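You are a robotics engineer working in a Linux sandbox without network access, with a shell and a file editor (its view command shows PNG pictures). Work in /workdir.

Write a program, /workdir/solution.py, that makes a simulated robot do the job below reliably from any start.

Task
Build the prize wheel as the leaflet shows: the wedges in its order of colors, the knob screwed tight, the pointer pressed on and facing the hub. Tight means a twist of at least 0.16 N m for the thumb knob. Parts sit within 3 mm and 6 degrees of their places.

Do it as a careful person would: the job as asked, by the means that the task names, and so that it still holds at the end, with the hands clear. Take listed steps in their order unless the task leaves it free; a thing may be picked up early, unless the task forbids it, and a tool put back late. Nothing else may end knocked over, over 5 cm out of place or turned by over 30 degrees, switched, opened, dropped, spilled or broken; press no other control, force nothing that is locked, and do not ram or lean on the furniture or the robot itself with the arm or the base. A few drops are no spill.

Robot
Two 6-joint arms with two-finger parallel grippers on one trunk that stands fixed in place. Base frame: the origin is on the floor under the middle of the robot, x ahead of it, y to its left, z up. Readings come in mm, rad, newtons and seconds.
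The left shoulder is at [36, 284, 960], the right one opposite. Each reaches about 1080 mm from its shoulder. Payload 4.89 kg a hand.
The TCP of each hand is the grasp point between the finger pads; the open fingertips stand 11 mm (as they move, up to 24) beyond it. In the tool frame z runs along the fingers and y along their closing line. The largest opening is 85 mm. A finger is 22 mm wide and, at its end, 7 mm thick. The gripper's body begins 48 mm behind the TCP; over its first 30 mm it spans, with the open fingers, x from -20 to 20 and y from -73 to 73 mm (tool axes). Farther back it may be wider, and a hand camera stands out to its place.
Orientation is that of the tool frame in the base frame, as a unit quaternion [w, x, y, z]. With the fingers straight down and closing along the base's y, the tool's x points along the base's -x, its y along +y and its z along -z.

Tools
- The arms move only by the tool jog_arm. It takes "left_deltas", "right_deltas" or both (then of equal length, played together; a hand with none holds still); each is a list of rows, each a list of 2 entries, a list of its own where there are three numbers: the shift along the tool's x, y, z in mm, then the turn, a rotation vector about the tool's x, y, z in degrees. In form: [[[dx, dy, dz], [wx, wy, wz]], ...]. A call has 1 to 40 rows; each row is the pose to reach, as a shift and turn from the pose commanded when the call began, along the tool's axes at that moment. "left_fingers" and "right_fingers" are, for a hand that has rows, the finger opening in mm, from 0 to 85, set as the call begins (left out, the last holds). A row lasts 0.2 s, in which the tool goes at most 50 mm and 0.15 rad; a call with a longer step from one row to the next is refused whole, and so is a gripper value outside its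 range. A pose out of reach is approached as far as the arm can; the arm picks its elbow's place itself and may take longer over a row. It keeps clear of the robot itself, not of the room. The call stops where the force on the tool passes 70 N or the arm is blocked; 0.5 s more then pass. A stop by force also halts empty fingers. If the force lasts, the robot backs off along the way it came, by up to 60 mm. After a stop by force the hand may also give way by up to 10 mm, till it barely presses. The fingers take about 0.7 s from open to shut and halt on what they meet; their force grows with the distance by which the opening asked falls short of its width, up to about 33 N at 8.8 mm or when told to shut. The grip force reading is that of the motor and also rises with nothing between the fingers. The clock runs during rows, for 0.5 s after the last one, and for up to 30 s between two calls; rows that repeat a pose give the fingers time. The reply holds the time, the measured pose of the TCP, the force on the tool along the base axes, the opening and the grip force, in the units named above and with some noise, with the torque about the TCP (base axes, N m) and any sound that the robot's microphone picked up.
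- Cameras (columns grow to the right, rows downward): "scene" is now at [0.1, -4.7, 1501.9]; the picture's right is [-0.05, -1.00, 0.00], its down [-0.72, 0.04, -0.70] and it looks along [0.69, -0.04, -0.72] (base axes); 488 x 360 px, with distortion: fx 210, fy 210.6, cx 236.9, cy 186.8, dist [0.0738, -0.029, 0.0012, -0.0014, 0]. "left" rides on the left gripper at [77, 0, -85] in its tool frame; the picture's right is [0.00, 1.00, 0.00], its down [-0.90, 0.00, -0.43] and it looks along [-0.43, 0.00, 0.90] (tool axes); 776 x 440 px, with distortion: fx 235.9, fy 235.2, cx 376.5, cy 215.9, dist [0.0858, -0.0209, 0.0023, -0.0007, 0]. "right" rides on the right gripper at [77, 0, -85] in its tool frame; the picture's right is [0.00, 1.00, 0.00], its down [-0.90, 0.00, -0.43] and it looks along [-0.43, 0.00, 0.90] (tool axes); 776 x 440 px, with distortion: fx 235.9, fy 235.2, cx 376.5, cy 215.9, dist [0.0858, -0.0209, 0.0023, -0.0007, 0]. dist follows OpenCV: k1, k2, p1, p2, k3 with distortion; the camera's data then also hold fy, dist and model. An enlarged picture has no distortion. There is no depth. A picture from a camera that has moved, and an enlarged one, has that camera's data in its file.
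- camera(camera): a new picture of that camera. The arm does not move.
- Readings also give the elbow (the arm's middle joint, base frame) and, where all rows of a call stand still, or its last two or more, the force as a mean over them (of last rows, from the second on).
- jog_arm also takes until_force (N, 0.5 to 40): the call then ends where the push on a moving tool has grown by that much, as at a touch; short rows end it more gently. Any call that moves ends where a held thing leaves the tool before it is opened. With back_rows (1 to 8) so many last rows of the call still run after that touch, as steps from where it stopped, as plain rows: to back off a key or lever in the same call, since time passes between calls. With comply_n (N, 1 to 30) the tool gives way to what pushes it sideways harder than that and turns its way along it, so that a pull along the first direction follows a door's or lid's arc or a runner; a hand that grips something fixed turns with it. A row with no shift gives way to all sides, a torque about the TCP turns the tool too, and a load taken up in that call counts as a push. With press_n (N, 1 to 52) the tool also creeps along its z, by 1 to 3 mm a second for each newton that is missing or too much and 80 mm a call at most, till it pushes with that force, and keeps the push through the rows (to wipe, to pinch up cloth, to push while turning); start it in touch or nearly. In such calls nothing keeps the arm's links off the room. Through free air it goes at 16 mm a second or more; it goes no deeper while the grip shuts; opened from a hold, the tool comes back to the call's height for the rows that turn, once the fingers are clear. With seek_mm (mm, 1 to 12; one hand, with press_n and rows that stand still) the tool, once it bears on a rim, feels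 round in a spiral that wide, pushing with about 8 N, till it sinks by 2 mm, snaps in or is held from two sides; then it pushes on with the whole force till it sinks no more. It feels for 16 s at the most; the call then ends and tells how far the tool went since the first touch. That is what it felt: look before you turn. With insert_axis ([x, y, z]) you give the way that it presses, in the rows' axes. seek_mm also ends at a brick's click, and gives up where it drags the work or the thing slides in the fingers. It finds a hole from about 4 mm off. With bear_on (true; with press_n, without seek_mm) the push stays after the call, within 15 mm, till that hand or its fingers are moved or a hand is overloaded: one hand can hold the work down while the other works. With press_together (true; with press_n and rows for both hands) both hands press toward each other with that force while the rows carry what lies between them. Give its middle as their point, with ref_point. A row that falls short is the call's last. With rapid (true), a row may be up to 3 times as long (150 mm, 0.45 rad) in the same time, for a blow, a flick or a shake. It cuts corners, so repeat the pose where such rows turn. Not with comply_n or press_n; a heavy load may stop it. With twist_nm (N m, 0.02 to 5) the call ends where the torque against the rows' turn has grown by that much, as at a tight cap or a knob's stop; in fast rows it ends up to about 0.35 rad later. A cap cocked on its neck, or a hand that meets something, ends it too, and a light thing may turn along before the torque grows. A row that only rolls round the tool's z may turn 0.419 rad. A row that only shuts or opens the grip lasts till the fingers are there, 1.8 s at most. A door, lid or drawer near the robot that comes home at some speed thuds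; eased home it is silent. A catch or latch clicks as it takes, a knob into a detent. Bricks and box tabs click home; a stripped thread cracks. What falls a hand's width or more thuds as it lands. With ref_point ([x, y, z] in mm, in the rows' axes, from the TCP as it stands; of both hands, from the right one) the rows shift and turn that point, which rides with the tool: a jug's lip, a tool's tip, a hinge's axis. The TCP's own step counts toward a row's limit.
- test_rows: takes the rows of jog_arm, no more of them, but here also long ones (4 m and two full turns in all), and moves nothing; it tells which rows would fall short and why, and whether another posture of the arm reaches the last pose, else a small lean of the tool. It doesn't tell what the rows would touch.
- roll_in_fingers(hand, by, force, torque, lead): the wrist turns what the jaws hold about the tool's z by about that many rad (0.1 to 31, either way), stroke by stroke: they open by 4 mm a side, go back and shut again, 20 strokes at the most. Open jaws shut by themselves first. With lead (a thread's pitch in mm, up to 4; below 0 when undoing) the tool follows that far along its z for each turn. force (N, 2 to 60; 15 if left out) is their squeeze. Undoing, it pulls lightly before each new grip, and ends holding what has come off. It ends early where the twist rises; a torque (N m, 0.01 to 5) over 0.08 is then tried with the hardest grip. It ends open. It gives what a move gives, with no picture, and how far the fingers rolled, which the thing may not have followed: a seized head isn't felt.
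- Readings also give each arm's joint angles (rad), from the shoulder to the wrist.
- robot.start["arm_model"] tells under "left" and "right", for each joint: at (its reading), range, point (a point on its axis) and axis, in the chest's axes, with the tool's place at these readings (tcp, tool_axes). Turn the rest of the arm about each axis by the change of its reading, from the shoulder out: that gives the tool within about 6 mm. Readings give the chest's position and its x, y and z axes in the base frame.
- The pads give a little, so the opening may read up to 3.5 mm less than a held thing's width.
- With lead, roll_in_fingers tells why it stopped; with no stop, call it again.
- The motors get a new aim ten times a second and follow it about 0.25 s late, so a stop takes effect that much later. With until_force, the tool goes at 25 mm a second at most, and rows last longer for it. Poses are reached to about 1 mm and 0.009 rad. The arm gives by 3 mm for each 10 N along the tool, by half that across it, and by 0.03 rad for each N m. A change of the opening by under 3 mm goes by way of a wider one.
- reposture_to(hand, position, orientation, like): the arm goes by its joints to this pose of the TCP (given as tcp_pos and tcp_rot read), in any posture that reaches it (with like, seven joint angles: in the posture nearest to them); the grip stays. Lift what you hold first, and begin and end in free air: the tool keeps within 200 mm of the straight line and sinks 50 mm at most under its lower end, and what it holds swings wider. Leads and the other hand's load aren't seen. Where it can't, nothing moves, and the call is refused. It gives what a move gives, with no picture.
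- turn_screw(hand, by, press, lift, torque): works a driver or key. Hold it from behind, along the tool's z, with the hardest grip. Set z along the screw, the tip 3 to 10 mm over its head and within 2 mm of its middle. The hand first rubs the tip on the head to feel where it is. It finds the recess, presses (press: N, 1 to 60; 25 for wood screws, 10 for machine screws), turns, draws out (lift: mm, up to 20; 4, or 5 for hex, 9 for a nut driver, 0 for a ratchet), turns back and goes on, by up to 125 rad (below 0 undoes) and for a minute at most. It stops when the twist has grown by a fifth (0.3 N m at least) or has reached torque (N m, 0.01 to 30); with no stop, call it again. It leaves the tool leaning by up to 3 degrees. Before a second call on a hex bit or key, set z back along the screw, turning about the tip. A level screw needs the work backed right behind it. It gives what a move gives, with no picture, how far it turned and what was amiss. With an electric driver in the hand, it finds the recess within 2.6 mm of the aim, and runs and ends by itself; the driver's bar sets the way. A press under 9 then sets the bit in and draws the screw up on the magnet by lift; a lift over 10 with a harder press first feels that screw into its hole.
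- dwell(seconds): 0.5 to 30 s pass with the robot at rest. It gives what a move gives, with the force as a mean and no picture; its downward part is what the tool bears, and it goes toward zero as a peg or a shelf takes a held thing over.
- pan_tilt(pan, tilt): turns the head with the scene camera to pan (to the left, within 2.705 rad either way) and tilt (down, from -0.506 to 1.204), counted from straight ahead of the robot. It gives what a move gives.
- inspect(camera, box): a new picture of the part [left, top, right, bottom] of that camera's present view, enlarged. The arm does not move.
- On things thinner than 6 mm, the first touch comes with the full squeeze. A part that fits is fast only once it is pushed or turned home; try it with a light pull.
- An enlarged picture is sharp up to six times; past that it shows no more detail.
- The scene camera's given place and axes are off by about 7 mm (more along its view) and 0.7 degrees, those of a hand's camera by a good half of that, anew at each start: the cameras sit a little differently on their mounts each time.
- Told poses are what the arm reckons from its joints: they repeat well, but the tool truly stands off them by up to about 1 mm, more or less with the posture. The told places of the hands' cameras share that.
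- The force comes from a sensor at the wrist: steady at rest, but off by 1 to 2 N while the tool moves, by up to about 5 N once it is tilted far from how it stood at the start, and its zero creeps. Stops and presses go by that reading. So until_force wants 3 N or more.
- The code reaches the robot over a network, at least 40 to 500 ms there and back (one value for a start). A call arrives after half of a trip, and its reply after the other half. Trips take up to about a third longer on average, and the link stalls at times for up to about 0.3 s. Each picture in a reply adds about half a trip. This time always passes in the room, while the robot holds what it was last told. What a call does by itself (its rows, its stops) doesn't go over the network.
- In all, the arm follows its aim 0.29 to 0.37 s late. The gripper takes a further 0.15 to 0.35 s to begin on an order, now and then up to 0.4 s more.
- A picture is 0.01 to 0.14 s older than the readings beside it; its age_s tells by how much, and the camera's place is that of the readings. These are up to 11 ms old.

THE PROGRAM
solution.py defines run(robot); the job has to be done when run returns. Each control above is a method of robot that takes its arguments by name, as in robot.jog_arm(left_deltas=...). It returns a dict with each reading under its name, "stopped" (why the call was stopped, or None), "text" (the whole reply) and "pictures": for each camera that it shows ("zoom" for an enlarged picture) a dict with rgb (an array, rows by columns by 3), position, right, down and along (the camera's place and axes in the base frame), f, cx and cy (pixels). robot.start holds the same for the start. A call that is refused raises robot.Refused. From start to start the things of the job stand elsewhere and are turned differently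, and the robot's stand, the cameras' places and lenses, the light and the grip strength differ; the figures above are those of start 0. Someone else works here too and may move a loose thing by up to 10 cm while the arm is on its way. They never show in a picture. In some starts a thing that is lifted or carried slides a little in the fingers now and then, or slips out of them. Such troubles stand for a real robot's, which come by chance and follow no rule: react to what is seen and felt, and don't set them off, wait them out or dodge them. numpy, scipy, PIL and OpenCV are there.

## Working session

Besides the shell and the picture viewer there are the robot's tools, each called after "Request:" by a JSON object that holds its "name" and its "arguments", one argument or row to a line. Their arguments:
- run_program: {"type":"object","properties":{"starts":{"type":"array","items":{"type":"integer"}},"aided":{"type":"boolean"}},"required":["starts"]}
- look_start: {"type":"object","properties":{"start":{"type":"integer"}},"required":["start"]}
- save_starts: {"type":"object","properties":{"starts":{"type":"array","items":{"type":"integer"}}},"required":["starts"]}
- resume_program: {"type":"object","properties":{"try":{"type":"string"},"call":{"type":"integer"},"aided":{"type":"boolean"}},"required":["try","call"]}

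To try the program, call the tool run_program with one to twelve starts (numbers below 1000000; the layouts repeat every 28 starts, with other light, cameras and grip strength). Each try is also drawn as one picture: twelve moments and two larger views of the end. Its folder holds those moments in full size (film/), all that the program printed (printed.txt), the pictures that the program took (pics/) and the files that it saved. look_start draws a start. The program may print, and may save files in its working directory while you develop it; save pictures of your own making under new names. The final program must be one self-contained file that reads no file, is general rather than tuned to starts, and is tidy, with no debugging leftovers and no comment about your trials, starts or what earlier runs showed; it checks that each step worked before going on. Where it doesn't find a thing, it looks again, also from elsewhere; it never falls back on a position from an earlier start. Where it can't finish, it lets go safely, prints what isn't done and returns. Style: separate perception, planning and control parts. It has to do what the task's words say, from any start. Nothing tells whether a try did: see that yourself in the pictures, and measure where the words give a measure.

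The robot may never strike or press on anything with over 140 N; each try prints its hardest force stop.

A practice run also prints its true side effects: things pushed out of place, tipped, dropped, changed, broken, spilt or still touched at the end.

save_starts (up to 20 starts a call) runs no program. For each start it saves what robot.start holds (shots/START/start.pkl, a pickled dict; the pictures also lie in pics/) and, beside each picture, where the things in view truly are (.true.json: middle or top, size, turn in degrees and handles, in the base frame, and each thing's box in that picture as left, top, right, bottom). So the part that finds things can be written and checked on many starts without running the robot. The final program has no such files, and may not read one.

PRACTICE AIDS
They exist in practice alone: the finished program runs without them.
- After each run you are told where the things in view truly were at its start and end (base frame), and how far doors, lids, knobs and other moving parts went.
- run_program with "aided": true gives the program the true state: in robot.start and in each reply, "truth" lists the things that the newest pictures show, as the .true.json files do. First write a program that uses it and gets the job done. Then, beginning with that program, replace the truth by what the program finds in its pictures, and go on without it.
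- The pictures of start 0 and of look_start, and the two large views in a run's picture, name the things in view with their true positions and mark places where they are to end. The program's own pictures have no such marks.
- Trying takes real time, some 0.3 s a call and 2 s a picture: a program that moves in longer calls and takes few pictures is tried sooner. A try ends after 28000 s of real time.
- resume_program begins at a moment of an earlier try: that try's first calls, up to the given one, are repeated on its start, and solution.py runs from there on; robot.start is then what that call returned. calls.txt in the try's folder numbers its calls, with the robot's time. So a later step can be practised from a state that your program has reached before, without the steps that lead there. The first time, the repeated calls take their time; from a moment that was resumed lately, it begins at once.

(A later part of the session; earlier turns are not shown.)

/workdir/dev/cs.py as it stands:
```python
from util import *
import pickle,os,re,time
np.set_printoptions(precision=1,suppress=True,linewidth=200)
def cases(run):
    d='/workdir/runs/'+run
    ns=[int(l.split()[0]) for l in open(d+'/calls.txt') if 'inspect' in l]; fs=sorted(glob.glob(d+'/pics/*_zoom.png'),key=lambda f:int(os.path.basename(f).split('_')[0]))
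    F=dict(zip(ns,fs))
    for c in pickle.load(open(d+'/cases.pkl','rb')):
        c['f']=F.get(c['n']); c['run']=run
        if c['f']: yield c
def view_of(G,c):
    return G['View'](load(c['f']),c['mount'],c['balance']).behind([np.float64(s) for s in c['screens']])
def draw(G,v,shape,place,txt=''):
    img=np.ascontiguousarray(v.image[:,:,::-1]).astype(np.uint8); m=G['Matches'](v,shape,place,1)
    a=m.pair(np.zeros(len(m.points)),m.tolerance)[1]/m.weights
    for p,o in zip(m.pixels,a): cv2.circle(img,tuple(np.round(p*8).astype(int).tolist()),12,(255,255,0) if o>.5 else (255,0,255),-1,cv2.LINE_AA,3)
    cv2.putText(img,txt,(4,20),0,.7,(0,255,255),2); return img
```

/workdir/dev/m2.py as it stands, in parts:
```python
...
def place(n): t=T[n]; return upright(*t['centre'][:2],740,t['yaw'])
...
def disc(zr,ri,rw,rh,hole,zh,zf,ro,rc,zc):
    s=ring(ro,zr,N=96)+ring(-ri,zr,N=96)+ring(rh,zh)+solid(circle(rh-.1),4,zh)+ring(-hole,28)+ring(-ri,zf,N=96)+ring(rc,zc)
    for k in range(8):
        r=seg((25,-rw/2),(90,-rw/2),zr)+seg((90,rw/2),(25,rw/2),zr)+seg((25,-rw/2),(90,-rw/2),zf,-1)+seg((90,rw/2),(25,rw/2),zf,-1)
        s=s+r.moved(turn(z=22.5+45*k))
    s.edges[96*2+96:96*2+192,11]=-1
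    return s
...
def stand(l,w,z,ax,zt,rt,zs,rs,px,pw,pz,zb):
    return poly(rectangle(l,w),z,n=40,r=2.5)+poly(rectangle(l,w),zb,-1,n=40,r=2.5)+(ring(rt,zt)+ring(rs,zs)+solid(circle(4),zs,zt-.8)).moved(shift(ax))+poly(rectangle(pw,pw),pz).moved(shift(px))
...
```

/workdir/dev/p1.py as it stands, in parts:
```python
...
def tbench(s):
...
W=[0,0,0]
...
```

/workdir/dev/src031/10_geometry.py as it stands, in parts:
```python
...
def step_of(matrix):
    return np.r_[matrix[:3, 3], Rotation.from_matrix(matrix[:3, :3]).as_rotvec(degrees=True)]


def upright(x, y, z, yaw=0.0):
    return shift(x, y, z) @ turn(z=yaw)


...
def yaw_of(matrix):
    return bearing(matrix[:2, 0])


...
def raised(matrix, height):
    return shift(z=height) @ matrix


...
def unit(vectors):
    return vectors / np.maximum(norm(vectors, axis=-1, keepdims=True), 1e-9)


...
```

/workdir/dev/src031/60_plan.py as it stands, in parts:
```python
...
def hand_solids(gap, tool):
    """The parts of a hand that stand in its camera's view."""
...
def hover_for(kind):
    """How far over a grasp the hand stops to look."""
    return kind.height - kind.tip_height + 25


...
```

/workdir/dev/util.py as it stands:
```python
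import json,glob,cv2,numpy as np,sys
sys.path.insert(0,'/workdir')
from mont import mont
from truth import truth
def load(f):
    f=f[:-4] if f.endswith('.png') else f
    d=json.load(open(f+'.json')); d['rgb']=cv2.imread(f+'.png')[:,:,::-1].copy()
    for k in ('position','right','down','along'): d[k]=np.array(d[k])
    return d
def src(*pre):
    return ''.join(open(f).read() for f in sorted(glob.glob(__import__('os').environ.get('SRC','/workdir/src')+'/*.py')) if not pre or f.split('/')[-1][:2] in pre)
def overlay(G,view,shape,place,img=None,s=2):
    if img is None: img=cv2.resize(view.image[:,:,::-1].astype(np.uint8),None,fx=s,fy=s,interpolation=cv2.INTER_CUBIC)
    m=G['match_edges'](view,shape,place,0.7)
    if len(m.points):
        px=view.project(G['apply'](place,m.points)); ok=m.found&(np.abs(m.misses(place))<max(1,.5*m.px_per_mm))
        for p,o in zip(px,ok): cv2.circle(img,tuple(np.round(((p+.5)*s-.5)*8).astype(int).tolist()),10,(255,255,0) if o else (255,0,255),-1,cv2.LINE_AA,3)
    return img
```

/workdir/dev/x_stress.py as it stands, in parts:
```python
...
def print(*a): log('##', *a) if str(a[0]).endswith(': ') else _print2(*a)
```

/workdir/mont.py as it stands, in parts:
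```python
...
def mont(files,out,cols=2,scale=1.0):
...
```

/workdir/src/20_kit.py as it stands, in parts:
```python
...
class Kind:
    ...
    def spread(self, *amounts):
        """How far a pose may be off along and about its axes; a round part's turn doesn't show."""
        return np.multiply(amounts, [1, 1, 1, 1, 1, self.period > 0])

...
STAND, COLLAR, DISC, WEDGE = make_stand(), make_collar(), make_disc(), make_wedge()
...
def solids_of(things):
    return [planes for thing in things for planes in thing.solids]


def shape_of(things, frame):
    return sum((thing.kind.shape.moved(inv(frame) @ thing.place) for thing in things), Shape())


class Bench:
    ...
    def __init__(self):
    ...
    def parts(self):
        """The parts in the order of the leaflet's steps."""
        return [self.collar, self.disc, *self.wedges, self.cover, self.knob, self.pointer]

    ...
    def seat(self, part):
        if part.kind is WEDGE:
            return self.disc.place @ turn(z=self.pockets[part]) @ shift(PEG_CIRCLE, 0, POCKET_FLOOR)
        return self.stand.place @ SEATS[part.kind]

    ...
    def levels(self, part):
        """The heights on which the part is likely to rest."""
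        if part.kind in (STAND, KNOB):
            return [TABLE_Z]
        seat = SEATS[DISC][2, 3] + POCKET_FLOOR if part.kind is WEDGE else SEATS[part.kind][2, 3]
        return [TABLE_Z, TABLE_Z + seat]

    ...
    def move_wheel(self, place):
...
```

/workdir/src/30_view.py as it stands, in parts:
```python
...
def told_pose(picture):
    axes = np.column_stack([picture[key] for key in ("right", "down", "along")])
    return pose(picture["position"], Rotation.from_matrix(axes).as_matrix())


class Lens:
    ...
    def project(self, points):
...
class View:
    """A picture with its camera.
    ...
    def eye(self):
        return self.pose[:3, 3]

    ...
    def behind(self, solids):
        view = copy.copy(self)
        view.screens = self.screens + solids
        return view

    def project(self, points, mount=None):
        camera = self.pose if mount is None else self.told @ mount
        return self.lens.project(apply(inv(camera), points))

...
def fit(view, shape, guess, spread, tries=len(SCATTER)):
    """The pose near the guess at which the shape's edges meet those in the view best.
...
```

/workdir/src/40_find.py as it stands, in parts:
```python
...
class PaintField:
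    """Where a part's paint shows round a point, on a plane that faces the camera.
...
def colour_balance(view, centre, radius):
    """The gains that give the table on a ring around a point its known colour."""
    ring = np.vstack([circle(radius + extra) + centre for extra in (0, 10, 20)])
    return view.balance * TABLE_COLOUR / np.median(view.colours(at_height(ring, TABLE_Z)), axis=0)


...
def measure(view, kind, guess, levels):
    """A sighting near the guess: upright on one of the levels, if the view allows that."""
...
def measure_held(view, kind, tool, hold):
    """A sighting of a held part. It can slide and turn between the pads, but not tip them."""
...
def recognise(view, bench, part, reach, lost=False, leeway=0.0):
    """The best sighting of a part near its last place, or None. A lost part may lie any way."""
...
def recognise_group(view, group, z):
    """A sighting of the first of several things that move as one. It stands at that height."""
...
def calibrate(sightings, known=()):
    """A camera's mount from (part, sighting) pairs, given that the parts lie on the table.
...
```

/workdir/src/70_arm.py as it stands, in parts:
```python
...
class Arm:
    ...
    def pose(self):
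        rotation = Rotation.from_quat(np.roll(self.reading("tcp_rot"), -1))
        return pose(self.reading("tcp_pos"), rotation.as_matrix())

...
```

View /tmp/m1.png

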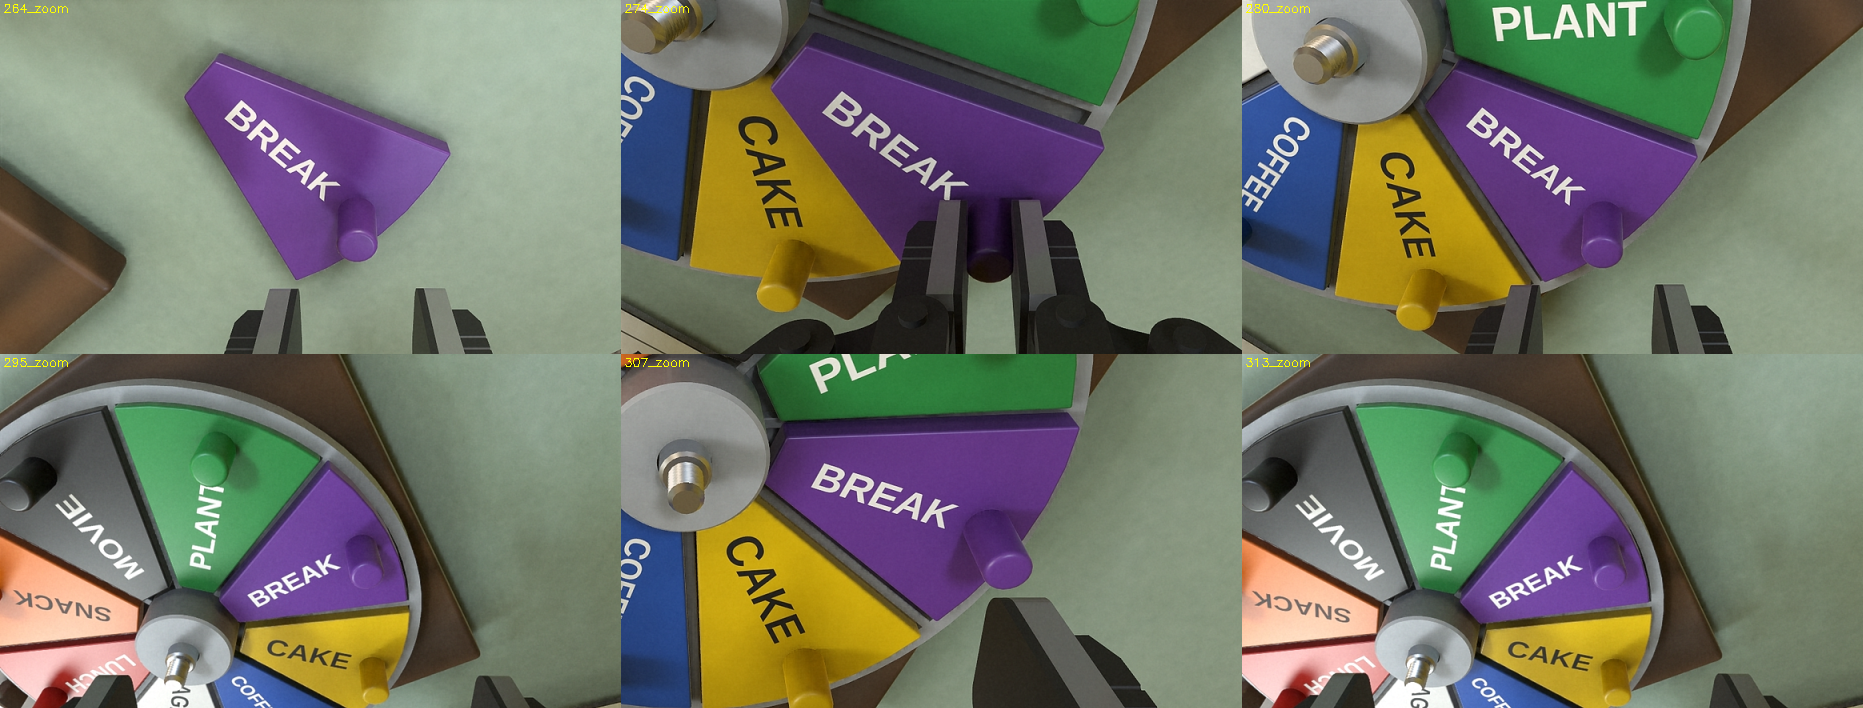

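```bash
cd /workdir; cat src/30_view.py; grep -n "def hover_for" -A6 src/60_plan.py; grep -n "def plan_lookout" -A28 src/60_plan.py
```

```text
# ======================================================================
# Perception
# ======================================================================

PIXEL_CENTRE = 0.5


def sample(image, pixels):
    """Bilinear samples of an image at a two-dimensional array of pixels."""
    if pixels.size == 0:
        return np.zeros(pixels.shape[:2] + image.shape[2:], np.float32)
    return cv2.remap(image, pixels.astype(np.float32), None, cv2.INTER_LINEAR,
                     borderMode=cv2.BORDER_REPLICATE)


def gradients(image, blur):
    smooth = cv2.GaussianBlur(image, (0, 0), blur)
    return (cv2.Sobel(smooth, cv2.CV_32F, 1, 0, scale=1 / 8),
            cv2.Sobel(smooth, cv2.CV_32F, 0, 1, scale=1 / 8))


def grown(mask, cells):
    return cv2.dilate(np.uint8(mask), None, iterations=cells) > 0


def told_pose(picture):
    axes = np.column_stack([picture[key] for key in ("right", "down", "along")])
    return pose(picture["position"], Rotation.from_matrix(axes).as_matrix())


class Lens:
    """Maps points in a camera's own frame to pixels."""

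    def __init__(self, picture):
        self.focal = np.array([picture["f"], picture.get("fy", picture["f"])])
        self.centre = np.array([picture["cx"], picture["cy"]]) - PIXEL_CENTRE
        self.dist = picture.get("dist", np.zeros(5))
        self.size = np.array(picture["rgb"].shape[1::-1])

    def project(self, points):
        flat = points[..., :2] / np.maximum(points[..., 2:], 1e-3)
        x, y = np.moveaxis(flat, -1, 0)
        k1, k2, p1, p2, k3 = self.dist
        r2 = np.minimum(x * x + y * y, 1.1 * norm(self.size / 2 / self.focal) ** 2)
        radial = 1 + r2 * (k1 + r2 * (k2 + r2 * k3))
        u, v = np.clip(x, -3, 3), np.clip(y, -3, 3)
        bent = np.stack([x * radial + 2 * p1 * u * v + p2 * (r2 + 2 * u * u),
                         y * radial + 2 * p2 * u * v + p1 * (r2 + 2 * v * v)], axis=-1)
        return bent * self.focal + self.centre

    def covers(self, pixels, margin=2):
        return ((pixels > margin) & (pixels < self.size - 1 - margin)).all(axis=-1)


class View:
    """A picture with its camera.

    mount corrects the told pose and balance the colours; screens are solids in the way.
    """

    def __init__(self, picture, mount=np.eye(4), balance=np.ones(3)):
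        self.lens, self.told = Lens(picture), told_pose(picture)
        self.mount, self.balance, self.screens = mount, balance, []
        self.image = np.asarray(picture["rgb"], np.float32)
        self.slopes = gradients(self.image, 0.8)
        self.grain = max(float(np.median(norm(self.slopes[0], axis=2))), 0.3)

    @property
    def pose(self):
        return self.told @ self.mount

    @property
    def eye(self):
        return self.pose[:3, 3]

    @property
    def white(self):
        """The brightest colour that it can show."""
        return tuple(255 * self.balance)

    def behind(self, solids):
        view = copy.copy(self)
        view.screens = self.screens + solids
        return view

    def project(self, points, mount=None):
        camera = self.pose if mount is None else self.told @ mount
        return self.lens.project(apply(inv(camera), points))

    def shows(self, points):
        shown = self.lens.covers(self.project(points))
        for planes in self.screens:
            shown &= ~crosses(points, self.eye, planes)
        return shown

    def colours(self, points):
        """The colours at those of the points that show."""
        return sample(self.image, self.project(points)[None])[0][self.shows(points)] * self.balance

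    def edges_across(self, pixels, along, span, count):
        """The offsets and strengths (0 to 1) of the best edges that run beside each pixel."""
        normals = along[:, ::-1] * [1, -1]
        offsets = np.arange(-np.ceil(span) - 1, np.ceil(span) + 2)
        line = pixels[:, None] + offsets[:, None] * normals[:, None]
        slope_x, slope_y = (sum(sample(slope, line + k * along[:, None]) for k in (-2, 0, 2)) / 3
                            for slope in self.slopes)
        across, lengthwise = (norm(slope_x * way[:, None, :1] + slope_y * way[:, None, 1:], axis=2)
                              for way in (normals, along))
        before, middle, after = across[:, :-2], across[:, 1:-1], across[:, 2:]
        is_peak = (middle >= before) & (middle > after) & (middle > 2 * lengthwise[:, 1:-1])
        bend = np.maximum(2 * middle - before - after, 5e-7)
        offsets = offsets[1:-1] + (after - before) / (2 * bend)
        strengths = is_peak * middle ** 1.5 / (middle ** 1.5 + (2 * self.grain) ** 1.5)
        best = np.argsort(-strengths, axis=1)[:, :count]
        return [np.float32(np.take_along_axis(array, best, 1)) for array in (offsets, strengths)]


class Matches:
    """The edge points of a shape that show at a pose, with the picture's edges within reach mm."""

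    def __init__(self, view, shape, place, reach):
        eye, screens = apply(inv(place), view.eye), [planes @ place for planes in view.screens]
        points, tangents, weights = shape.seen_from(eye, screens)
        inside = view.lens.covers(view.project(apply(place, points)), 4)
        self.view, self.points = view, points[inside]
        self.weights = weights[inside] / max(weights[inside].sum(), len(shape.points) / 8)
        self.pixels = view.project(apply(place, self.points))
        along = unit(view.project(apply(place, self.points + 0.1 * tangents[inside])) - self.pixels)
        self.normals = along[:, ::-1] * [1, -1]
        px_per_mm = view.lens.focal[0] / norm(eye)
        self.tolerance = np.hypot(0.7, 0.3 * px_per_mm)
        self.span = max(reach * px_per_mm, 3 * self.tolerance)
        count = 3 + int(reach / 2)
        self.offsets, self.strengths = view.edges_across(self.pixels, along, self.span, count)

    def shifts(self, place, mount=None):
        """How far the points move across their edges, in pixels, for another pose or mount."""
        pixels = self.view.project(apply(place, self.points), mount)
        return ((pixels - self.pixels) * self.normals).sum(1)

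    def pair(self, shifts, tolerance):
        """For shifted points: the way to the edge that suits each best, and its support."""
        misses = self.offsets - np.float32(shifts)[..., None]
        agreement = self.strengths * np.exp(-0.5 * (misses / np.float32(tolerance)) ** 2)
        best = agreement.argmax(-1)[..., None]
        misses, agreement = (np.take_along_axis(array, best, -1)[..., 0]
                             for array in (misses, agreement))
        return misses, agreement * self.weights

    def support(self, shifts):
        """The share of the shape's edges that the picture confirms."""
        return self.pair(shifts, self.tolerance)[1].sum(-1)


EVIDENCE = 60       # what full support weighs against a pose's distance from the guess
SCATTER = np.vstack([np.zeros(6), np.random.default_rng(0).normal(size=(149, 6))])


@dataclass(eq=False)
class Sighting:
    view: View
    place: np.ndarray
    support: float
    clarity: float = 1.0

    @property
    def merit(self):
        return self.support * self.clarity

    def slid(self, point, z):
        """The place, slid along the line of sight till one of its points is at that height."""
        return shift(*along_sight(self.view.eye, point, z) - point) @ self.place

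    def standing_at(self, z, kind):
        """The upright pose at that height which looks most like the place."""
        middle = kind.plan.points.mean(0)
        point = apply(self.slid(apply(self.place, middle), z + middle[2]), middle)
        return upright(*point, yaw_of(self.place)) @ shift(*-middle)


def fit(view, shape, guess, spread, tries=len(SCATTER)):
    """The pose near the guess at which the shape's edges meet those in the view best.

    spread tells how far the guess may be off, along and about the shape's own axes.
    """
    def place_for(values):
        return guess @ motion(values * spread)

    def climb(starts, reach):
        """From each start up to the nearest peak; gives the distinct peaks, the best first."""
        matches, values = Matches(view, shape, place_for(starts[0]), reach), starts
        nudged = starts[0] + np.eye(6) / 100
        slope = 100 * np.array([matches.shifts(place_for(row)) for row in nudged])
        narrowing = np.geomspace(matches.span / 5, matches.tolerance / 2, 7)
        for tolerance in narrowing.clip(matches.tolerance):
            misses, shares = matches.pair((values - starts[0]) @ slope, tolerance)
            pull = shares * EVIDENCE / tolerance ** 2
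            stiffness = (pull[:, None] * slope) @ slope.T + np.eye(6)
            force = (pull * misses) @ slope.T - values
            values = values + np.linalg.solve(stiffness, force[..., None])[..., 0]
        shifts = (values - starts[0]) @ slope
        supports, peaks = matches.support(shifts), []
        scores = supports - (values ** 2).sum(1) / (2 * EVIDENCE)
        for k in np.argsort(-scores):
            if (np.abs(shifts[k] - shifts[peaks[:4]]) @ matches.weights > tolerance).all():
                peaks.append(k)
        return [(scores[k], supports[k], values[k]) for k in peaks[:4]]

    def polish(peak):
        return climb(peak[2][None], 1.5)[0]

    reach = 2 + 2 * max(spread[:2])
    rough = climb(SCATTER[:tries], reach)[0][2]
    peaks = climb(rough + SCATTER[:tries] / 2, 0.7 * reach)
    _, support, values = max(map(polish, peaks[:1 + tries // 40]), key=lambda peak: peak[0])
    return Sighting(view, place_for(values), support)


113:def hover_for(kind):
114-    """How far over a grasp the hand stops to look."""
115-    return kind.height - kind.tip_height + 25
116-
117-
118-@functools.cache
119-def grasps_of(kind):
303:def plan_lookout(bench, side, point, distance, swivel=0, lean=0):
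304-    """A pose that points the hand at a point from a distance, leaning more if it must."""
305-    point = np.minimum(point, [np.inf, bench.left_edge - 160, np.inf])
306-    heading, balls = bearing(point - base_of(side)), hand_balls(WIDE_OPEN)
307-    for back, more in itertools.product((0, 40, 80, 160), range(0, 55 - lean, 5)):
308-        tool = tool_pose(point, heading, lean + more) @ shift(z=-distance - back) @ turn(z=swivel)
309-        tools = np.array([raised(tool, height) for height in (-15, 0, 40)])
310-        clear = keeps_clear(tools, balls, bench.all_but(), 30)
311-        if clear.all() and within_reach(bench, side, tools, 5).all():
312-            return tool
313-    raise Setback("no hand can look there")
314-
315-
316-def glide(side, start, end, stride=STRIDE):
317-    """Tool poses from start to end, one for each row; the hand turns the way its wrist allows."""
318-    def coordinates(tool):
319-        axis = np.cross(-UP, tool[:3, 2])
320-        tip = unit(axis) * np.degrees(np.arctan2(norm(axis), -tool[2, 2]))
321-        heading = bearing(-(turn(*-tip) @ tool)[:2, 0])
322-        roll = posture(side, tool)[2]
323-        return np.r_[tool[:3, 3], tip, wrap(heading + roll) - roll]
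324-
325-    first = coordinates(start)
326-    change = coordinates(end) - first
327-    rows = max(norm(change[:3]) / stride, norm(change[3:]) / np.clip(stride / 4, 5, 7), 0.1)
328-    pace = np.r_[0.5, np.ones(int(np.ceil(rows)) - 1), 0.5]
329-    return [shift(*at[:3]) @ turn(*at[3:6]) @ tool_pose([0, 0, 0], at[6])
330-            for at in first + np.outer(np.cumsum(pace) / pace.sum(), change)]
331-
```

```bash
cd /workdir/dev; cat > t20.py <<'E'
from p1 import *
from cs import draw
run='034_start5603'; G=PaintField.__init__.__globals__
cam=pose([77,0,-85],np.column_stack([[0,1,0],unit(np.array([-.9,0,-.43])),unit(np.array([-.43,0,.9]))]))
b=tbench(3); W={w.name.split()[0]:w for w in b.wedges}
pic=lambda n: load('/workdir/runs/%s/pics/%03d_zoom'%(run,n))
ns=[int(f.split('/')[-1][:3]) for f in sorted(glob.glob('/workdir/runs/%s/pics/*_zoom.json'%run))]
ns=[n for n in ns[:30] if pic(n)['position'][2]<1400][8:16]
v=View(pic(ns[0])); w=min(b.wedges,key=lambda w:norm(v.project(w.centre)-v.lens.size/2)); bal=colour_balance(v,w.place[:2,3],WEDGE.radius+10); mount=np.eye(4); S=[]
for n in ns[2:]:
    S.append((w,fit(View(pic(n),mount),WEDGE.shape,w.place,WEDGE.spread(5,5,6,2,2,3)))); mount,pl,mis=calibrate(S); w.place=pl[w]
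print(w.name,step_of(mount),mis,bal)
p=W['purple']; table_place=p.place
def V(n,gap=85):
    v=View(pic(n),mount,bal); return v.behind(hand_solids(gap,v.told@inv(cam)))
tool=lambda n: told_pose(pic(n))@inv(cam)
print(b.stand.place[:3,3],yaw_of(b.stand.place))
b.disc.place=upright(*b.stand.place[:2,3],770,-88)
for q in b.parts[:9]: q.place=b.seat(q) if q is not b.disc else q.place; q.fitted=True
b.stand.fitted=True
if __name__=='__main__':
  r=recognise(V(264,30),b,p,15); print('table',r.place[:3,3],yaw_of(r.place),r.support,'truth',table_place[:3,3],yaw_of(table_place))
  g=raised(tool(264),-hover_for(WEDGE)); hold=inv(g)@r.place; print('hold',step_of(hold))
  out=[]
  for a,c in ((271,272),(274,275)):
    s=measure_held(V(a,11),WEDGE,tool(a),hold); hold=inv(tool(a))@s.place; p.place=s.place
    w=recognise_group(V(c,11).behind(solids_of([b.stand,b.collar,p])),b.wheel,770); b.move_wheel(w.place)
    print(a,'hold',step_of(hold),s.support,'wheel',w.place[:3,3],yaw_of(w.place),w.support,'off',step_of(inv(b.seat(p))@p.place), 'tool',tool(a)[:3,3])
    out+= [draw(G,V(a,11),WEDGE.shape,s.place,str(a)),draw(G,w.view,shape_of(b.wheel,b.disc.place),w.place,str(c))]
  print('home',(b.seat(p)@inv(hold))[:3,3],'reached',raised(tool(280),-hover_for(WEDGE))[:3,3])
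  for a,c,gap in ((280,281,30),(295,289,85),(307,299,85),(313,299,85)):
    p.place=b.seat(p)
    w=recognise_group(V(c,gap).behind(solids_of([b.stand,b.collar,p])),b.wheel,770); b.move_wheel(w.place)
    v=V(a,gap).behind(solids_of(b.assembly)); 
    free=fit(v,WEDGE.shape,p.place,WEDGE.spread(3,3,5,2.5,2.5,3)); m=measure(v,WEDGE,p.place,b.levels(p))
    print(a,'wheel',w.place[:3,3],yaw_of(w.place),w.support)
    for x in (free,m): print('    ',step_of(inv(b.seat(p))@x.place),x.support)
    out.append(draw(G,v,WEDGE.shape,m.place,str(a)))
  mont(out,'/tmp/m2.png',3,.8)
E
python3 t20.py
```

```text
yellow wedge [-0.8  2.7 -6.5 -0.3 -0.   0.2] 1.2903669383780683 [0.9 1.  1. ]
[886.7 -69.  740. ] -89.00000000000001
table [ 751.7 -291.8  739.7] -174.5343794118976 0.9138626679778101 truth [ 752.6 -290.6  740. ] -174.0
hold [   3.7    0.4   35.3  -64.8 -157.8    5.3]
271 hold [   3.4    0.1   34.5  -66.8 -158.     4.8] 0.9476232120162412 wheel [884.4 -71.2 770.2] -88.74000969883213 0.7123054166133826 off [-0.6  0.5 37.3 -0.9 -0.5  1. ] tool [880.4   9.2 848.1]
274 hold [   3.4    0.1   34.5  -66.9 -158.1    4.8] 0.9373433240282554 wheel [884.5 -71.2 770.1] -88.72187947115354 0.7173217788339599 off [ 0.3  0.6 12.7  0.3 -0.3 -0. ] tool [880.9  10.4 823.3]
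home [881.4  10.3 810.6] reached [880.7  10.6 807.9]
280 wheel [884.7 -71.3 769.9] -87.43865769339254 0.7025393006298736
     [ 0.3  1.9  1.4  3.4  1.4 -0.6] 0.9277212694630821
     [ 0.3  1.9  1.4  3.4  1.4 -0.6] 0.9277212694630821
295 wheel [884.9 -71.1 769.9] -87.5591761627552 0.7516788678368758
     [-1.5  2.   8.5  1.1  0.4 -0.8] 0.835168249327092
     [-1.5  2.   8.5  1.1  0.4 -0.8] 0.835168249327092
307 wheel [884.9 -71.2 769.8] -87.57262790381112 0.746483694223548
     [ 0.2  2.2  1.5  3.2  1.6 -0.5] 0.9515160498198092
     [ 0.2  2.2  1.5  3.2  1.6 -0.5] 0.9515160498198092
313 wheel [884.9 -71.2 769.8] -87.57321168098989 0.74826770505797
     [-1.6  2.2  8.7  1.2  0.3 -0.8] 0.8371075915861194
     [-1.6  2.2  8.7  1.2  0.3 -0.8] 0.8371075915861194
```

```bash
cd /workdir; cat build.py; ls dev/*.py | tr '\n' ' '; echo; cat dev/hooks.py 2>/dev/null | head -120; grep -c "closer look" runs/0[23]*/printed.txt | grep -v ":0"; grep -h "wedge: it doesn't sit" runs/0[23]*/printed.txt | wc -l; grep "wedge: it doesn't sit" runs/0[23]*/printed.txt
```

```text
"""python3 build.py [final | dev [state.pkl] [extra.py]]"""
import sys,glob,base64,zlib
s=''.join(open(f).read() for f in sorted(glob.glob('/workdir/src/*.py')))
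if sys.argv[1]=='dev':
    s+=open('/workdir/dev/hook.py').read()
    for a in sys.argv[2:]:
        s+='\nRESUME = %r\n'%base64.b64encode(zlib.compress(open(a,'rb').read())) if a.endswith('.pkl') else open(a).read()
open('/workdir/solution.py','w').write(s); compile(s,'solution.py','exec'); print(s.count('\n'),'lines')
dev/base.py dev/c1.py dev/c2.py dev/c3.py dev/cs.py dev/e1.py dev/e2.py dev/e2b.py dev/e3.py dev/e30.py dev/e31.py dev/e32.py dev/e33.py dev/e34.py dev/e35.py dev/e4.py dev/edit.py dev/f1.py dev/f2.py dev/f3.py dev/g1.py dev/h1.py dev/hook.py dev/k1.py dev/l1.py dev/lint.py dev/m0.py dev/m1.py dev/m2.py dev/m3.py dev/old.py dev/p1.py dev/p2.py dev/p5.py dev/p6.py dev/p7.py dev/p8.py dev/p9.py dev/q1.py dev/q2.py dev/r1.py dev/s1.py dev/s2.py dev/solution_019.py dev/solution_021.py dev/solution_024.py dev/solution_025.py dev/solution_031.py dev/solution_034.py dev/t1.py dev/t10.py dev/t11.py dev/t12.py dev/t13.py dev/t14.py dev/t15.py dev/t16.py dev/t17.py dev/t18.py dev/t19.py dev/t2.py dev/t20.py dev/t3.py dev/t4.py dev/t5.py dev/t9.py dev/util.py dev/w1.py dev/w2.py dev/w3.py dev/x_drop.py dev/x_pull.py dev/x_stop.py dev/x_stress.py 
runs/021_start2819/printed.txt:1
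runs/024_start2826/printed.txt:1
runs/024_start2829/printed.txt:1
runs/024_start2832/printed.txt:1
runs/031_start2850/printed.txt:1
runs/031_start2854/printed.txt:1
runs/034_start5603/printed.txt:1
runs/034_start5604/printed.txt:1
6
runs/021_start2816/printed.txt:Trouble with the green wedge: it doesn't sit right
runs/023_start2809/printed.txt:109 Trouble with the yellow wedge: it doesn't sit right
runs/023_start2816/printed.txt:223 Trouble with the green wedge: it doesn't sit right
runs/023_start2819/printed.txt:272 Trouble with the purple wedge: it doesn't sit right
runs/031_start2867/printed.txt:Trouble with the green wedge: it doesn't sit right
runs/034_start5603/printed.txt:Trouble with the purple wedge: it doesn't sit right
```

```bash
cd /workdir; sed -n 1,302p src/60_plan.py
```

```text
# ======================================================================
# Planning
# ======================================================================

SIDES = {"left": 1, "right": -1}
ARM_BASE = np.array([60.0, 420.0, 960.0])
ARM_SPAN, WRIST_OFFSET, WRIST_LINK, HAND_LENGTH = 812.0, 134.0, 100.0, 242.0
ROLL_LIMIT = 172.0
WIDE_OPEN = 85
CEILING = TABLE_Z + 140     # an arm must be able to lift its tool so high over any grasp
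LEANS = np.arange(-50, 46, 5)
STOPOVER_COST = 50
DRAG_LENGTH = 70.0
STRIDE, CARRY_STRIDE, CLIMB = 40.0, 20.0, 28.0      # mm in one row


class Setback(Exception):
    """A step did not work out."""


def base_of(side):
    return ARM_BASE * [1, SIDES[side], 1]


def tool_pose(position, heading=0.0, lean=0.0):
    """Fingers down with the camera behind them, then tipped so that they point ahead by lean."""
    return shift(*position) @ turn(z=heading) @ turn(y=180 - lean)


def rest_pose(side):
    return tool_pose([380, 380 * SIDES[side], 1170])


def points_down(tools):
    return tools[..., 2, 2] < -0.15


def fingertip(gap):
    """How far the fingertips stand beyond the TCP at this opening."""
    return np.sqrt(57.15 ** 2 - (gap / 2 - 5.4) ** 2) - 32.85


def posture(side, tools):
    """For tool poses: the forearm's end, the stretch to spare and the last joint's angle."""
    along = tools[..., :3, 2]
    wrist = tools[..., :3, 3] - HAND_LENGTH * along - base_of(side)
    swing = np.arcsin(WRIST_OFFSET / np.maximum(norm(wrist[..., :2], axis=-1), WRIST_OFFSET))
    pan = np.arctan2(wrist[..., 1], wrist[..., 0]) + SIDES[side] * swing
    across = np.stack([-np.sin(pan), np.cos(pan), np.zeros_like(pan)], axis=-1)
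    link = unit(np.cross(along, across))
    forearm = wrist - WRIST_LINK * link + SIDES[side] * WRIST_OFFSET * across
    ahead = -tools[..., :3, 0]
    roll = np.arctan2((np.cross(link, ahead) * along).sum(-1), (link * ahead).sum(-1))
    return base_of(side) + forearm, ARM_SPAN - norm(forearm, axis=-1), np.degrees(roll)


def within_reach(bench, side, tools, margin=0.0):
    """For tool poses: whether the arm gets there, with its links off the wall and the table."""
    forearm, spare, roll = posture(side, tools)
    leeways = [spare, ROLL_LIMIT - np.abs(roll)]
    if bench.table is not None:
        leeways += [bench.left_edge - np.maximum(forearm[..., 1] + 10, tools[..., 1, 3] + 40),
                    np.maximum(forearm[..., 2] - TABLE_Z - 110, -bench.inset(forearm) - 80)]
    return np.min(leeways, axis=0) > margin


def hand_balls(gap):
    """Balls (x, y, z, radius) in the tool frame that cover a hand opened by this much."""
    tip = fingertip(gap)
    finger = [[x, gap / 2 + 4, tip - back, 4] for x in (-7, 0, 7) for back in (4, 10)]
    finger += [[x, gap / 2 + 8, tip - back, 8] for x in (-4, 4) for back in (20, 30)]
    finger += [[0, gap / 2 + 16, tip - 46, 15], [0, gap / 2 + 16, tip - 64, 19], [0, 45, -68, 22]]
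    body = [[0, 0, -100, 42], [0, 0, -150, 48], [0, 0, -230, 65],
            [50, 0, -112, 26], [84, 0, -100, 34]]
    return np.vstack([finger, np.multiply(finger, [1, -1, 1, 1]), body])


def hand_solids(gap, tool):
    """The parts of a hand that stand in its camera's view."""
    half, tip = gap / 2, fingertip(gap)
    finger = np.array([[0, -40], [18, -40], [14, -17], [9, 0], [0, 0]]) + [half, tip]
    links = np.array([[3, -80], [72, -72], [half + 24, tip - 42], [half + 3, tip - 38]])
    jaw = (solid(finger, -12, 12) + solid(links, -20, 20)).moved(turn(y=90) @ turn(z=90))
    palm = solid(rectangle(74, 60), -120, -68)
    return (jaw + jaw.moved(turn(z=180)) + palm).moved(tool).solids


def load_balls(kind, hold):
    """Points in the tool frame, as balls, that cover a held part."""
    points = np.vstack([kind.corners * [scale, scale, 1] for scale in (1, 0.6, 0.2)])
    return np.c_[apply(hold, points), np.ones(len(points))]


def keeps_clear(tools, balls, things, margin):
    """For tool poses: whether the balls miss the table, and the things by a margin sideways."""
    centres = np.einsum("nij,kj->nki", tools[:, :3, :3], balls[:, :3]) + tools[:, None, :3, 3]
    radii = np.broadcast_to(balls[:, 3], centres.shape[:2])
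    touch = centres[..., 2] < TABLE_Z + radii - 1.5
    for thing in things:
        corners, extra = thing.corners, (radii + margin)[..., None]
        near = ((centres > corners.min(0) - extra) & (centres < corners.max(0) + extra)).all(-1)
        for planes in thing.solids:
            walls = margin * (np.abs(planes[:, 2]) < 0.9)
            outside = (centres[near] @ planes[:, :3].T + planes[:, 3] - walls).max(1)
            touch[near] |= outside < radii[near]
    return ~touch.any(1)


def opening_for(width):
    return min(width + 16, WIDE_OPEN) if width else 0


def hover_for(kind):
    """How far over a grasp the hand stops to look."""
    return kind.height - kind.tip_height + 25


@functools.cache
def grasps_of(kind):
    """Tool poses in the part's frame, by lean and heading."""
    def grasp(lean, heading):
        angle = np.radians(lean)
        pad_height = kind.tip_height + 10 * np.cos(angle) + 11 * abs(np.sin(angle))
        return tool_pose([0, 0, pad_height], heading, lean) @ shift(z=10 - fingertip(kind.width))

    return np.array([[grasp(lean, heading) for heading in kind.grips] for lean in LEANS])


def grasps_for(pinch):
    """Shallow grasps from all round in the part's frame, and their costs for being off centre."""
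    options = list(itertools.product((0, 180), range(-180, 180, 5), (-6, 0, 6)))
    back = 5 - fingertip(pinch.width)
    grasps = [pinch.frame @ tool_pose([0, 0, 0], heading, lean) @ shift(x=aside, z=back)
              for heading, lean, aside in options]
    return np.array(grasps), 4 * np.abs(options)[:, 2]


def lean_costs(tools):
    lean = np.degrees(np.arccos(-tools[..., 2, 2].clip(-1, 1)))
    grazing_view = np.degrees(np.arcsin(-tools[..., 2, 0].clip(-1, 1))) - 20
    return lean / 2 + 2.5 * (lean - 50).clip(0) + 2 * grazing_view.clip(0)


def grasp_costs(bench, part, tools, width, reserve=5):
    """For each arm: how awkward it is to grip the part with the tool in each of these poses."""
    lifted = tools.copy()
    lifted[..., 2, 3] = CEILING
    able = {side: within_reach(bench, side, np.array([tools, lifted]), reserve).all(0)
            & points_down(tools) for side in SIDES}
    common, either = lean_costs(tools), able["left"] | able["right"]
    for count, failed in enumerate(part.letdowns):
        change = tools - failed
        common += 10 * count * ((norm(change[..., :3, :3], axis=(-2, -1)) < 0.7)
                                & (norm(change[..., :2, 3], axis=-1) < 40))
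    balls = np.vstack([hand_balls(width), hand_balls(opening_for(width))])
    for margin, penalty in ((14, 4), (7, 12), (2, np.inf)):
        clear = keeps_clear(tools[either], balls, bench.all_but(part), margin)
        common[either] += np.where(clear, 0, penalty)
    costs = {}
    for side in SIDES:
        _, spare, roll = posture(side, lifted)
        cost = common + np.abs(roll) / 60 + (25 - spare).clip(0) / 5
        costs[side] = np.where(able[side], cost, np.inf)
    return costs


def costs_at(bench, part, place):
    """The costs of the usual grasps of the part at a place, by arm, lean and heading."""
    costs = grasp_costs(bench, part, place @ grasps_of(part.kind), part.kind.width)
    return np.array(list(costs.values()))


@dataclass
class Move:
    """One arm carries a part to a goal in one grasp or, if the width is 0, drags it there."""
    side: str
    grasp: np.ndarray
    width: float
    goal: np.ndarray = None
    cost: float = 0.0


def cheapest(moves, complaint):
    best = min(moves, key=lambda move: move.cost, default=None)
    if best is None or not np.isfinite(best.cost):
        raise Setback(complaint)
    return best


def best_move(kind, pick_costs, goal, goal_costs):
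    """The cheapest grasp that serves at both ends; the goal may turn by the part's symmetry."""
    grips = np.array(kind.grips)
    twist = grips - grips[:, None]
    alike = np.abs(wrap(twist, kind.period or 1)) < 0.1
    total = np.where(alike, pick_costs[..., None] + goal_costs[..., None, :], np.inf)
    arm, lean, pick, put = np.unravel_index(total.argmin(), total.shape)
    return Move(list(SIDES)[arm], grasps_of(kind)[lean, pick], kind.width,
                goal @ turn(z=twist[pick, put]), total.min())


def stopovers(bench, part, count):
    """Poses on the table, within easy reach, where the part has room whichever way it is turned."""
    room = max(part.kind.radius + 12, opening_for(part.kind.width) / 2 + 25)
    spots = bench.grid(15, part.kind.radius / 2 + 70)
    for thing in bench.all_but(part):
        outline = cv2.convexHull(np.float32(thing.corners[:, :2]))
        spots = spots[[cv2.pointPolygonTest(outline, spot, True) < -room for spot in spots]]
    handy, stops = [bench.table[0] - TABLE_SIZE[0] / 2, part.place[1, 3] / 3], []
    while len(spots) and len(stops) < count:
        stops.append(spots[norm(spots - handy, axis=1).argmin()])
        spots = spots[norm(spots - stops[-1], axis=1) > 70]
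    return np.array([upright(*spot, TABLE_Z, yaw) for spot in stops for yaw in range(0, 360, 30)])


def plan_move(bench, part):
    """The move to the part's seat or, where no grasp does well for that, to a stopover."""
    kind, seat = part.kind, bench.seat(part)
    pick_costs, seat_costs = (costs_at(bench, part, place) for place in (part.place, seat))
    if kind is WEDGE:      # a hand that faces the hub hides the wheel from its camera
        seat_costs += (np.abs(WEDGE.grips) / 50) ** 4
    moves = []
    if tilt_of(part.place) < 50:
        moves.append(best_move(kind, pick_costs, seat, seat_costs))
        for stop in stopovers(bench, part, 6) if moves[0].cost > STOPOVER_COST else ():
            stop_costs = costs_at(bench, part, stop)
            moves.append(best_move(kind, pick_costs, stop, stop_costs))
            moves[-1].cost += STOPOVER_COST + best_move(kind, stop_costs, seat, seat_costs).cost
    for resort in (rescue_moves, drag_moves):
        if not any(np.isfinite(move.cost) for move in moves):
            moves = resort(bench, part)
    return cheapest(moves, "no grasp gets it to its seat")


def rescue_moves(bench, part):
    """Moves that bring a toppled part nearer to standing, or at least into the open."""
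    moves = []
    for pinch in part.kind.pinches:
        grasps, extras = grasps_for(pinch)
        tools = part.place @ grasps
        fits = keeps_clear(tools, hand_balls(pinch.width + 6), [part], 0)
        for side, costs in grasp_costs(bench, part, tools, pinch.width).items():
            moves += [Move(side, grasps[k], pinch.width, cost=costs[k] + extras[k])
                      for k in np.flatnonzero(fits & np.isfinite(costs))]
    moves.sort(key=lambda move: move.cost + lean_costs(move.grasp))
    stops = stopovers(bench, part, 6)
    return [plan_landing(bench, part, move, stops) for move in moves[:50]]


def plan_landing(bench, part, move, stops):
    """The move with a goal on one of the stops, as upright as its grasp allows.

    A part that has to lie is turned with its top to the robot, for the next grasp.
    """
    for tilt, stances in itertools.groupby([pose(), *part.kind.stances], tilt_of):
        goals = [stops @ raised(stance, -part.kind.foot(stance)[2])
                 for stance in stances if points_down(stance @ move.grasp)]
        goals = np.reshape(goals, (-1, 4, 4))
        costs = grasp_costs(bench, part, goals @ move.grasp, move.width)[move.side]
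        costs += 10 * tilt + 100 * goals[:, 0, 2] + norm(goals - part.place, axis=(1, 2)) / 20
        if np.isfinite(costs).any():
            return replace(move, goal=goals[costs.argmin()], cost=move.cost + costs.min())
    return replace(move, cost=np.inf)


def drag_moves(bench, part):
    """Moves in which a fingertip, pressed on a part that no grasp reaches, draws it nearer."""
    if tilt_of(part.place) > 10 or part.place[2, 3] > TABLE_Z + 5:
        return []
    side = min(SIDES, key=lambda side: norm(part.centre - base_of(side)))
    heading, rim = bearing(part.centre - base_of(side)), part.kind.plan.points[::2]
    spots = apply(part.place, rim + 7 * unit(rim.mean(0) - rim))
    tools = np.array([
        tool_pose(spot, heading, lean) @ shift(x=-7, z=-fingertip(0)) @ turn(z=swivel)
        for spot, lean, swivel in itertools.product(spots, (30, 40, 45, 49), (-90, 90))])
    tools = tools[keeps_clear(raised(tools, 1), hand_balls(0), [part], 3)]
    moves = []
    for aside in (0, -25, 25, -50, 50):
        pull = shift(*-DRAG_LENGTH * direction(heading + aside))
        goal = pull @ part.place
        free = keeps_clear(goal[None], load_balls(part.kind, shift(z=4)), bench.all_but(part), 2)
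        if free.all() and bench.inset(goal[:3, 3]) > part.kind.radius + 50:
            costs = grasp_costs(bench, part, np.array([tools, pull @ tools]), 0, reserve=0)[side]
            moves += [Move(side, inv(part.place) @ tool, 0, goal, cost + abs(aside))
                      for tool, cost in zip(tools, costs.sum(0))]
    return moves


def plan_stroke(bench, knob):
    """The grasp from which an arm can turn the knob farthest clockwise."""
    strokes = []
    for side, by_lean in zip(SIDES, costs_at(bench, knob, knob.place)):
        for grasps, costs in zip(grasps_of(KNOB), by_lean):
            clockwise = np.argsort(posture(side, knob.place @ grasps)[2])
            for able, run in itertools.groupby(clockwise, np.isfinite(costs).take):
                first, *rest = run
                if able and rest:
                    angle = SECTOR * len(rest)
                    goal, cost = knob.place @ turn(z=-angle), costs[rest].max() - angle / 5
                    strokes.append(Move(side, grasps[first], KNOB.width, goal, cost))
    return cheapest(strokes, "no arm can turn it")
```

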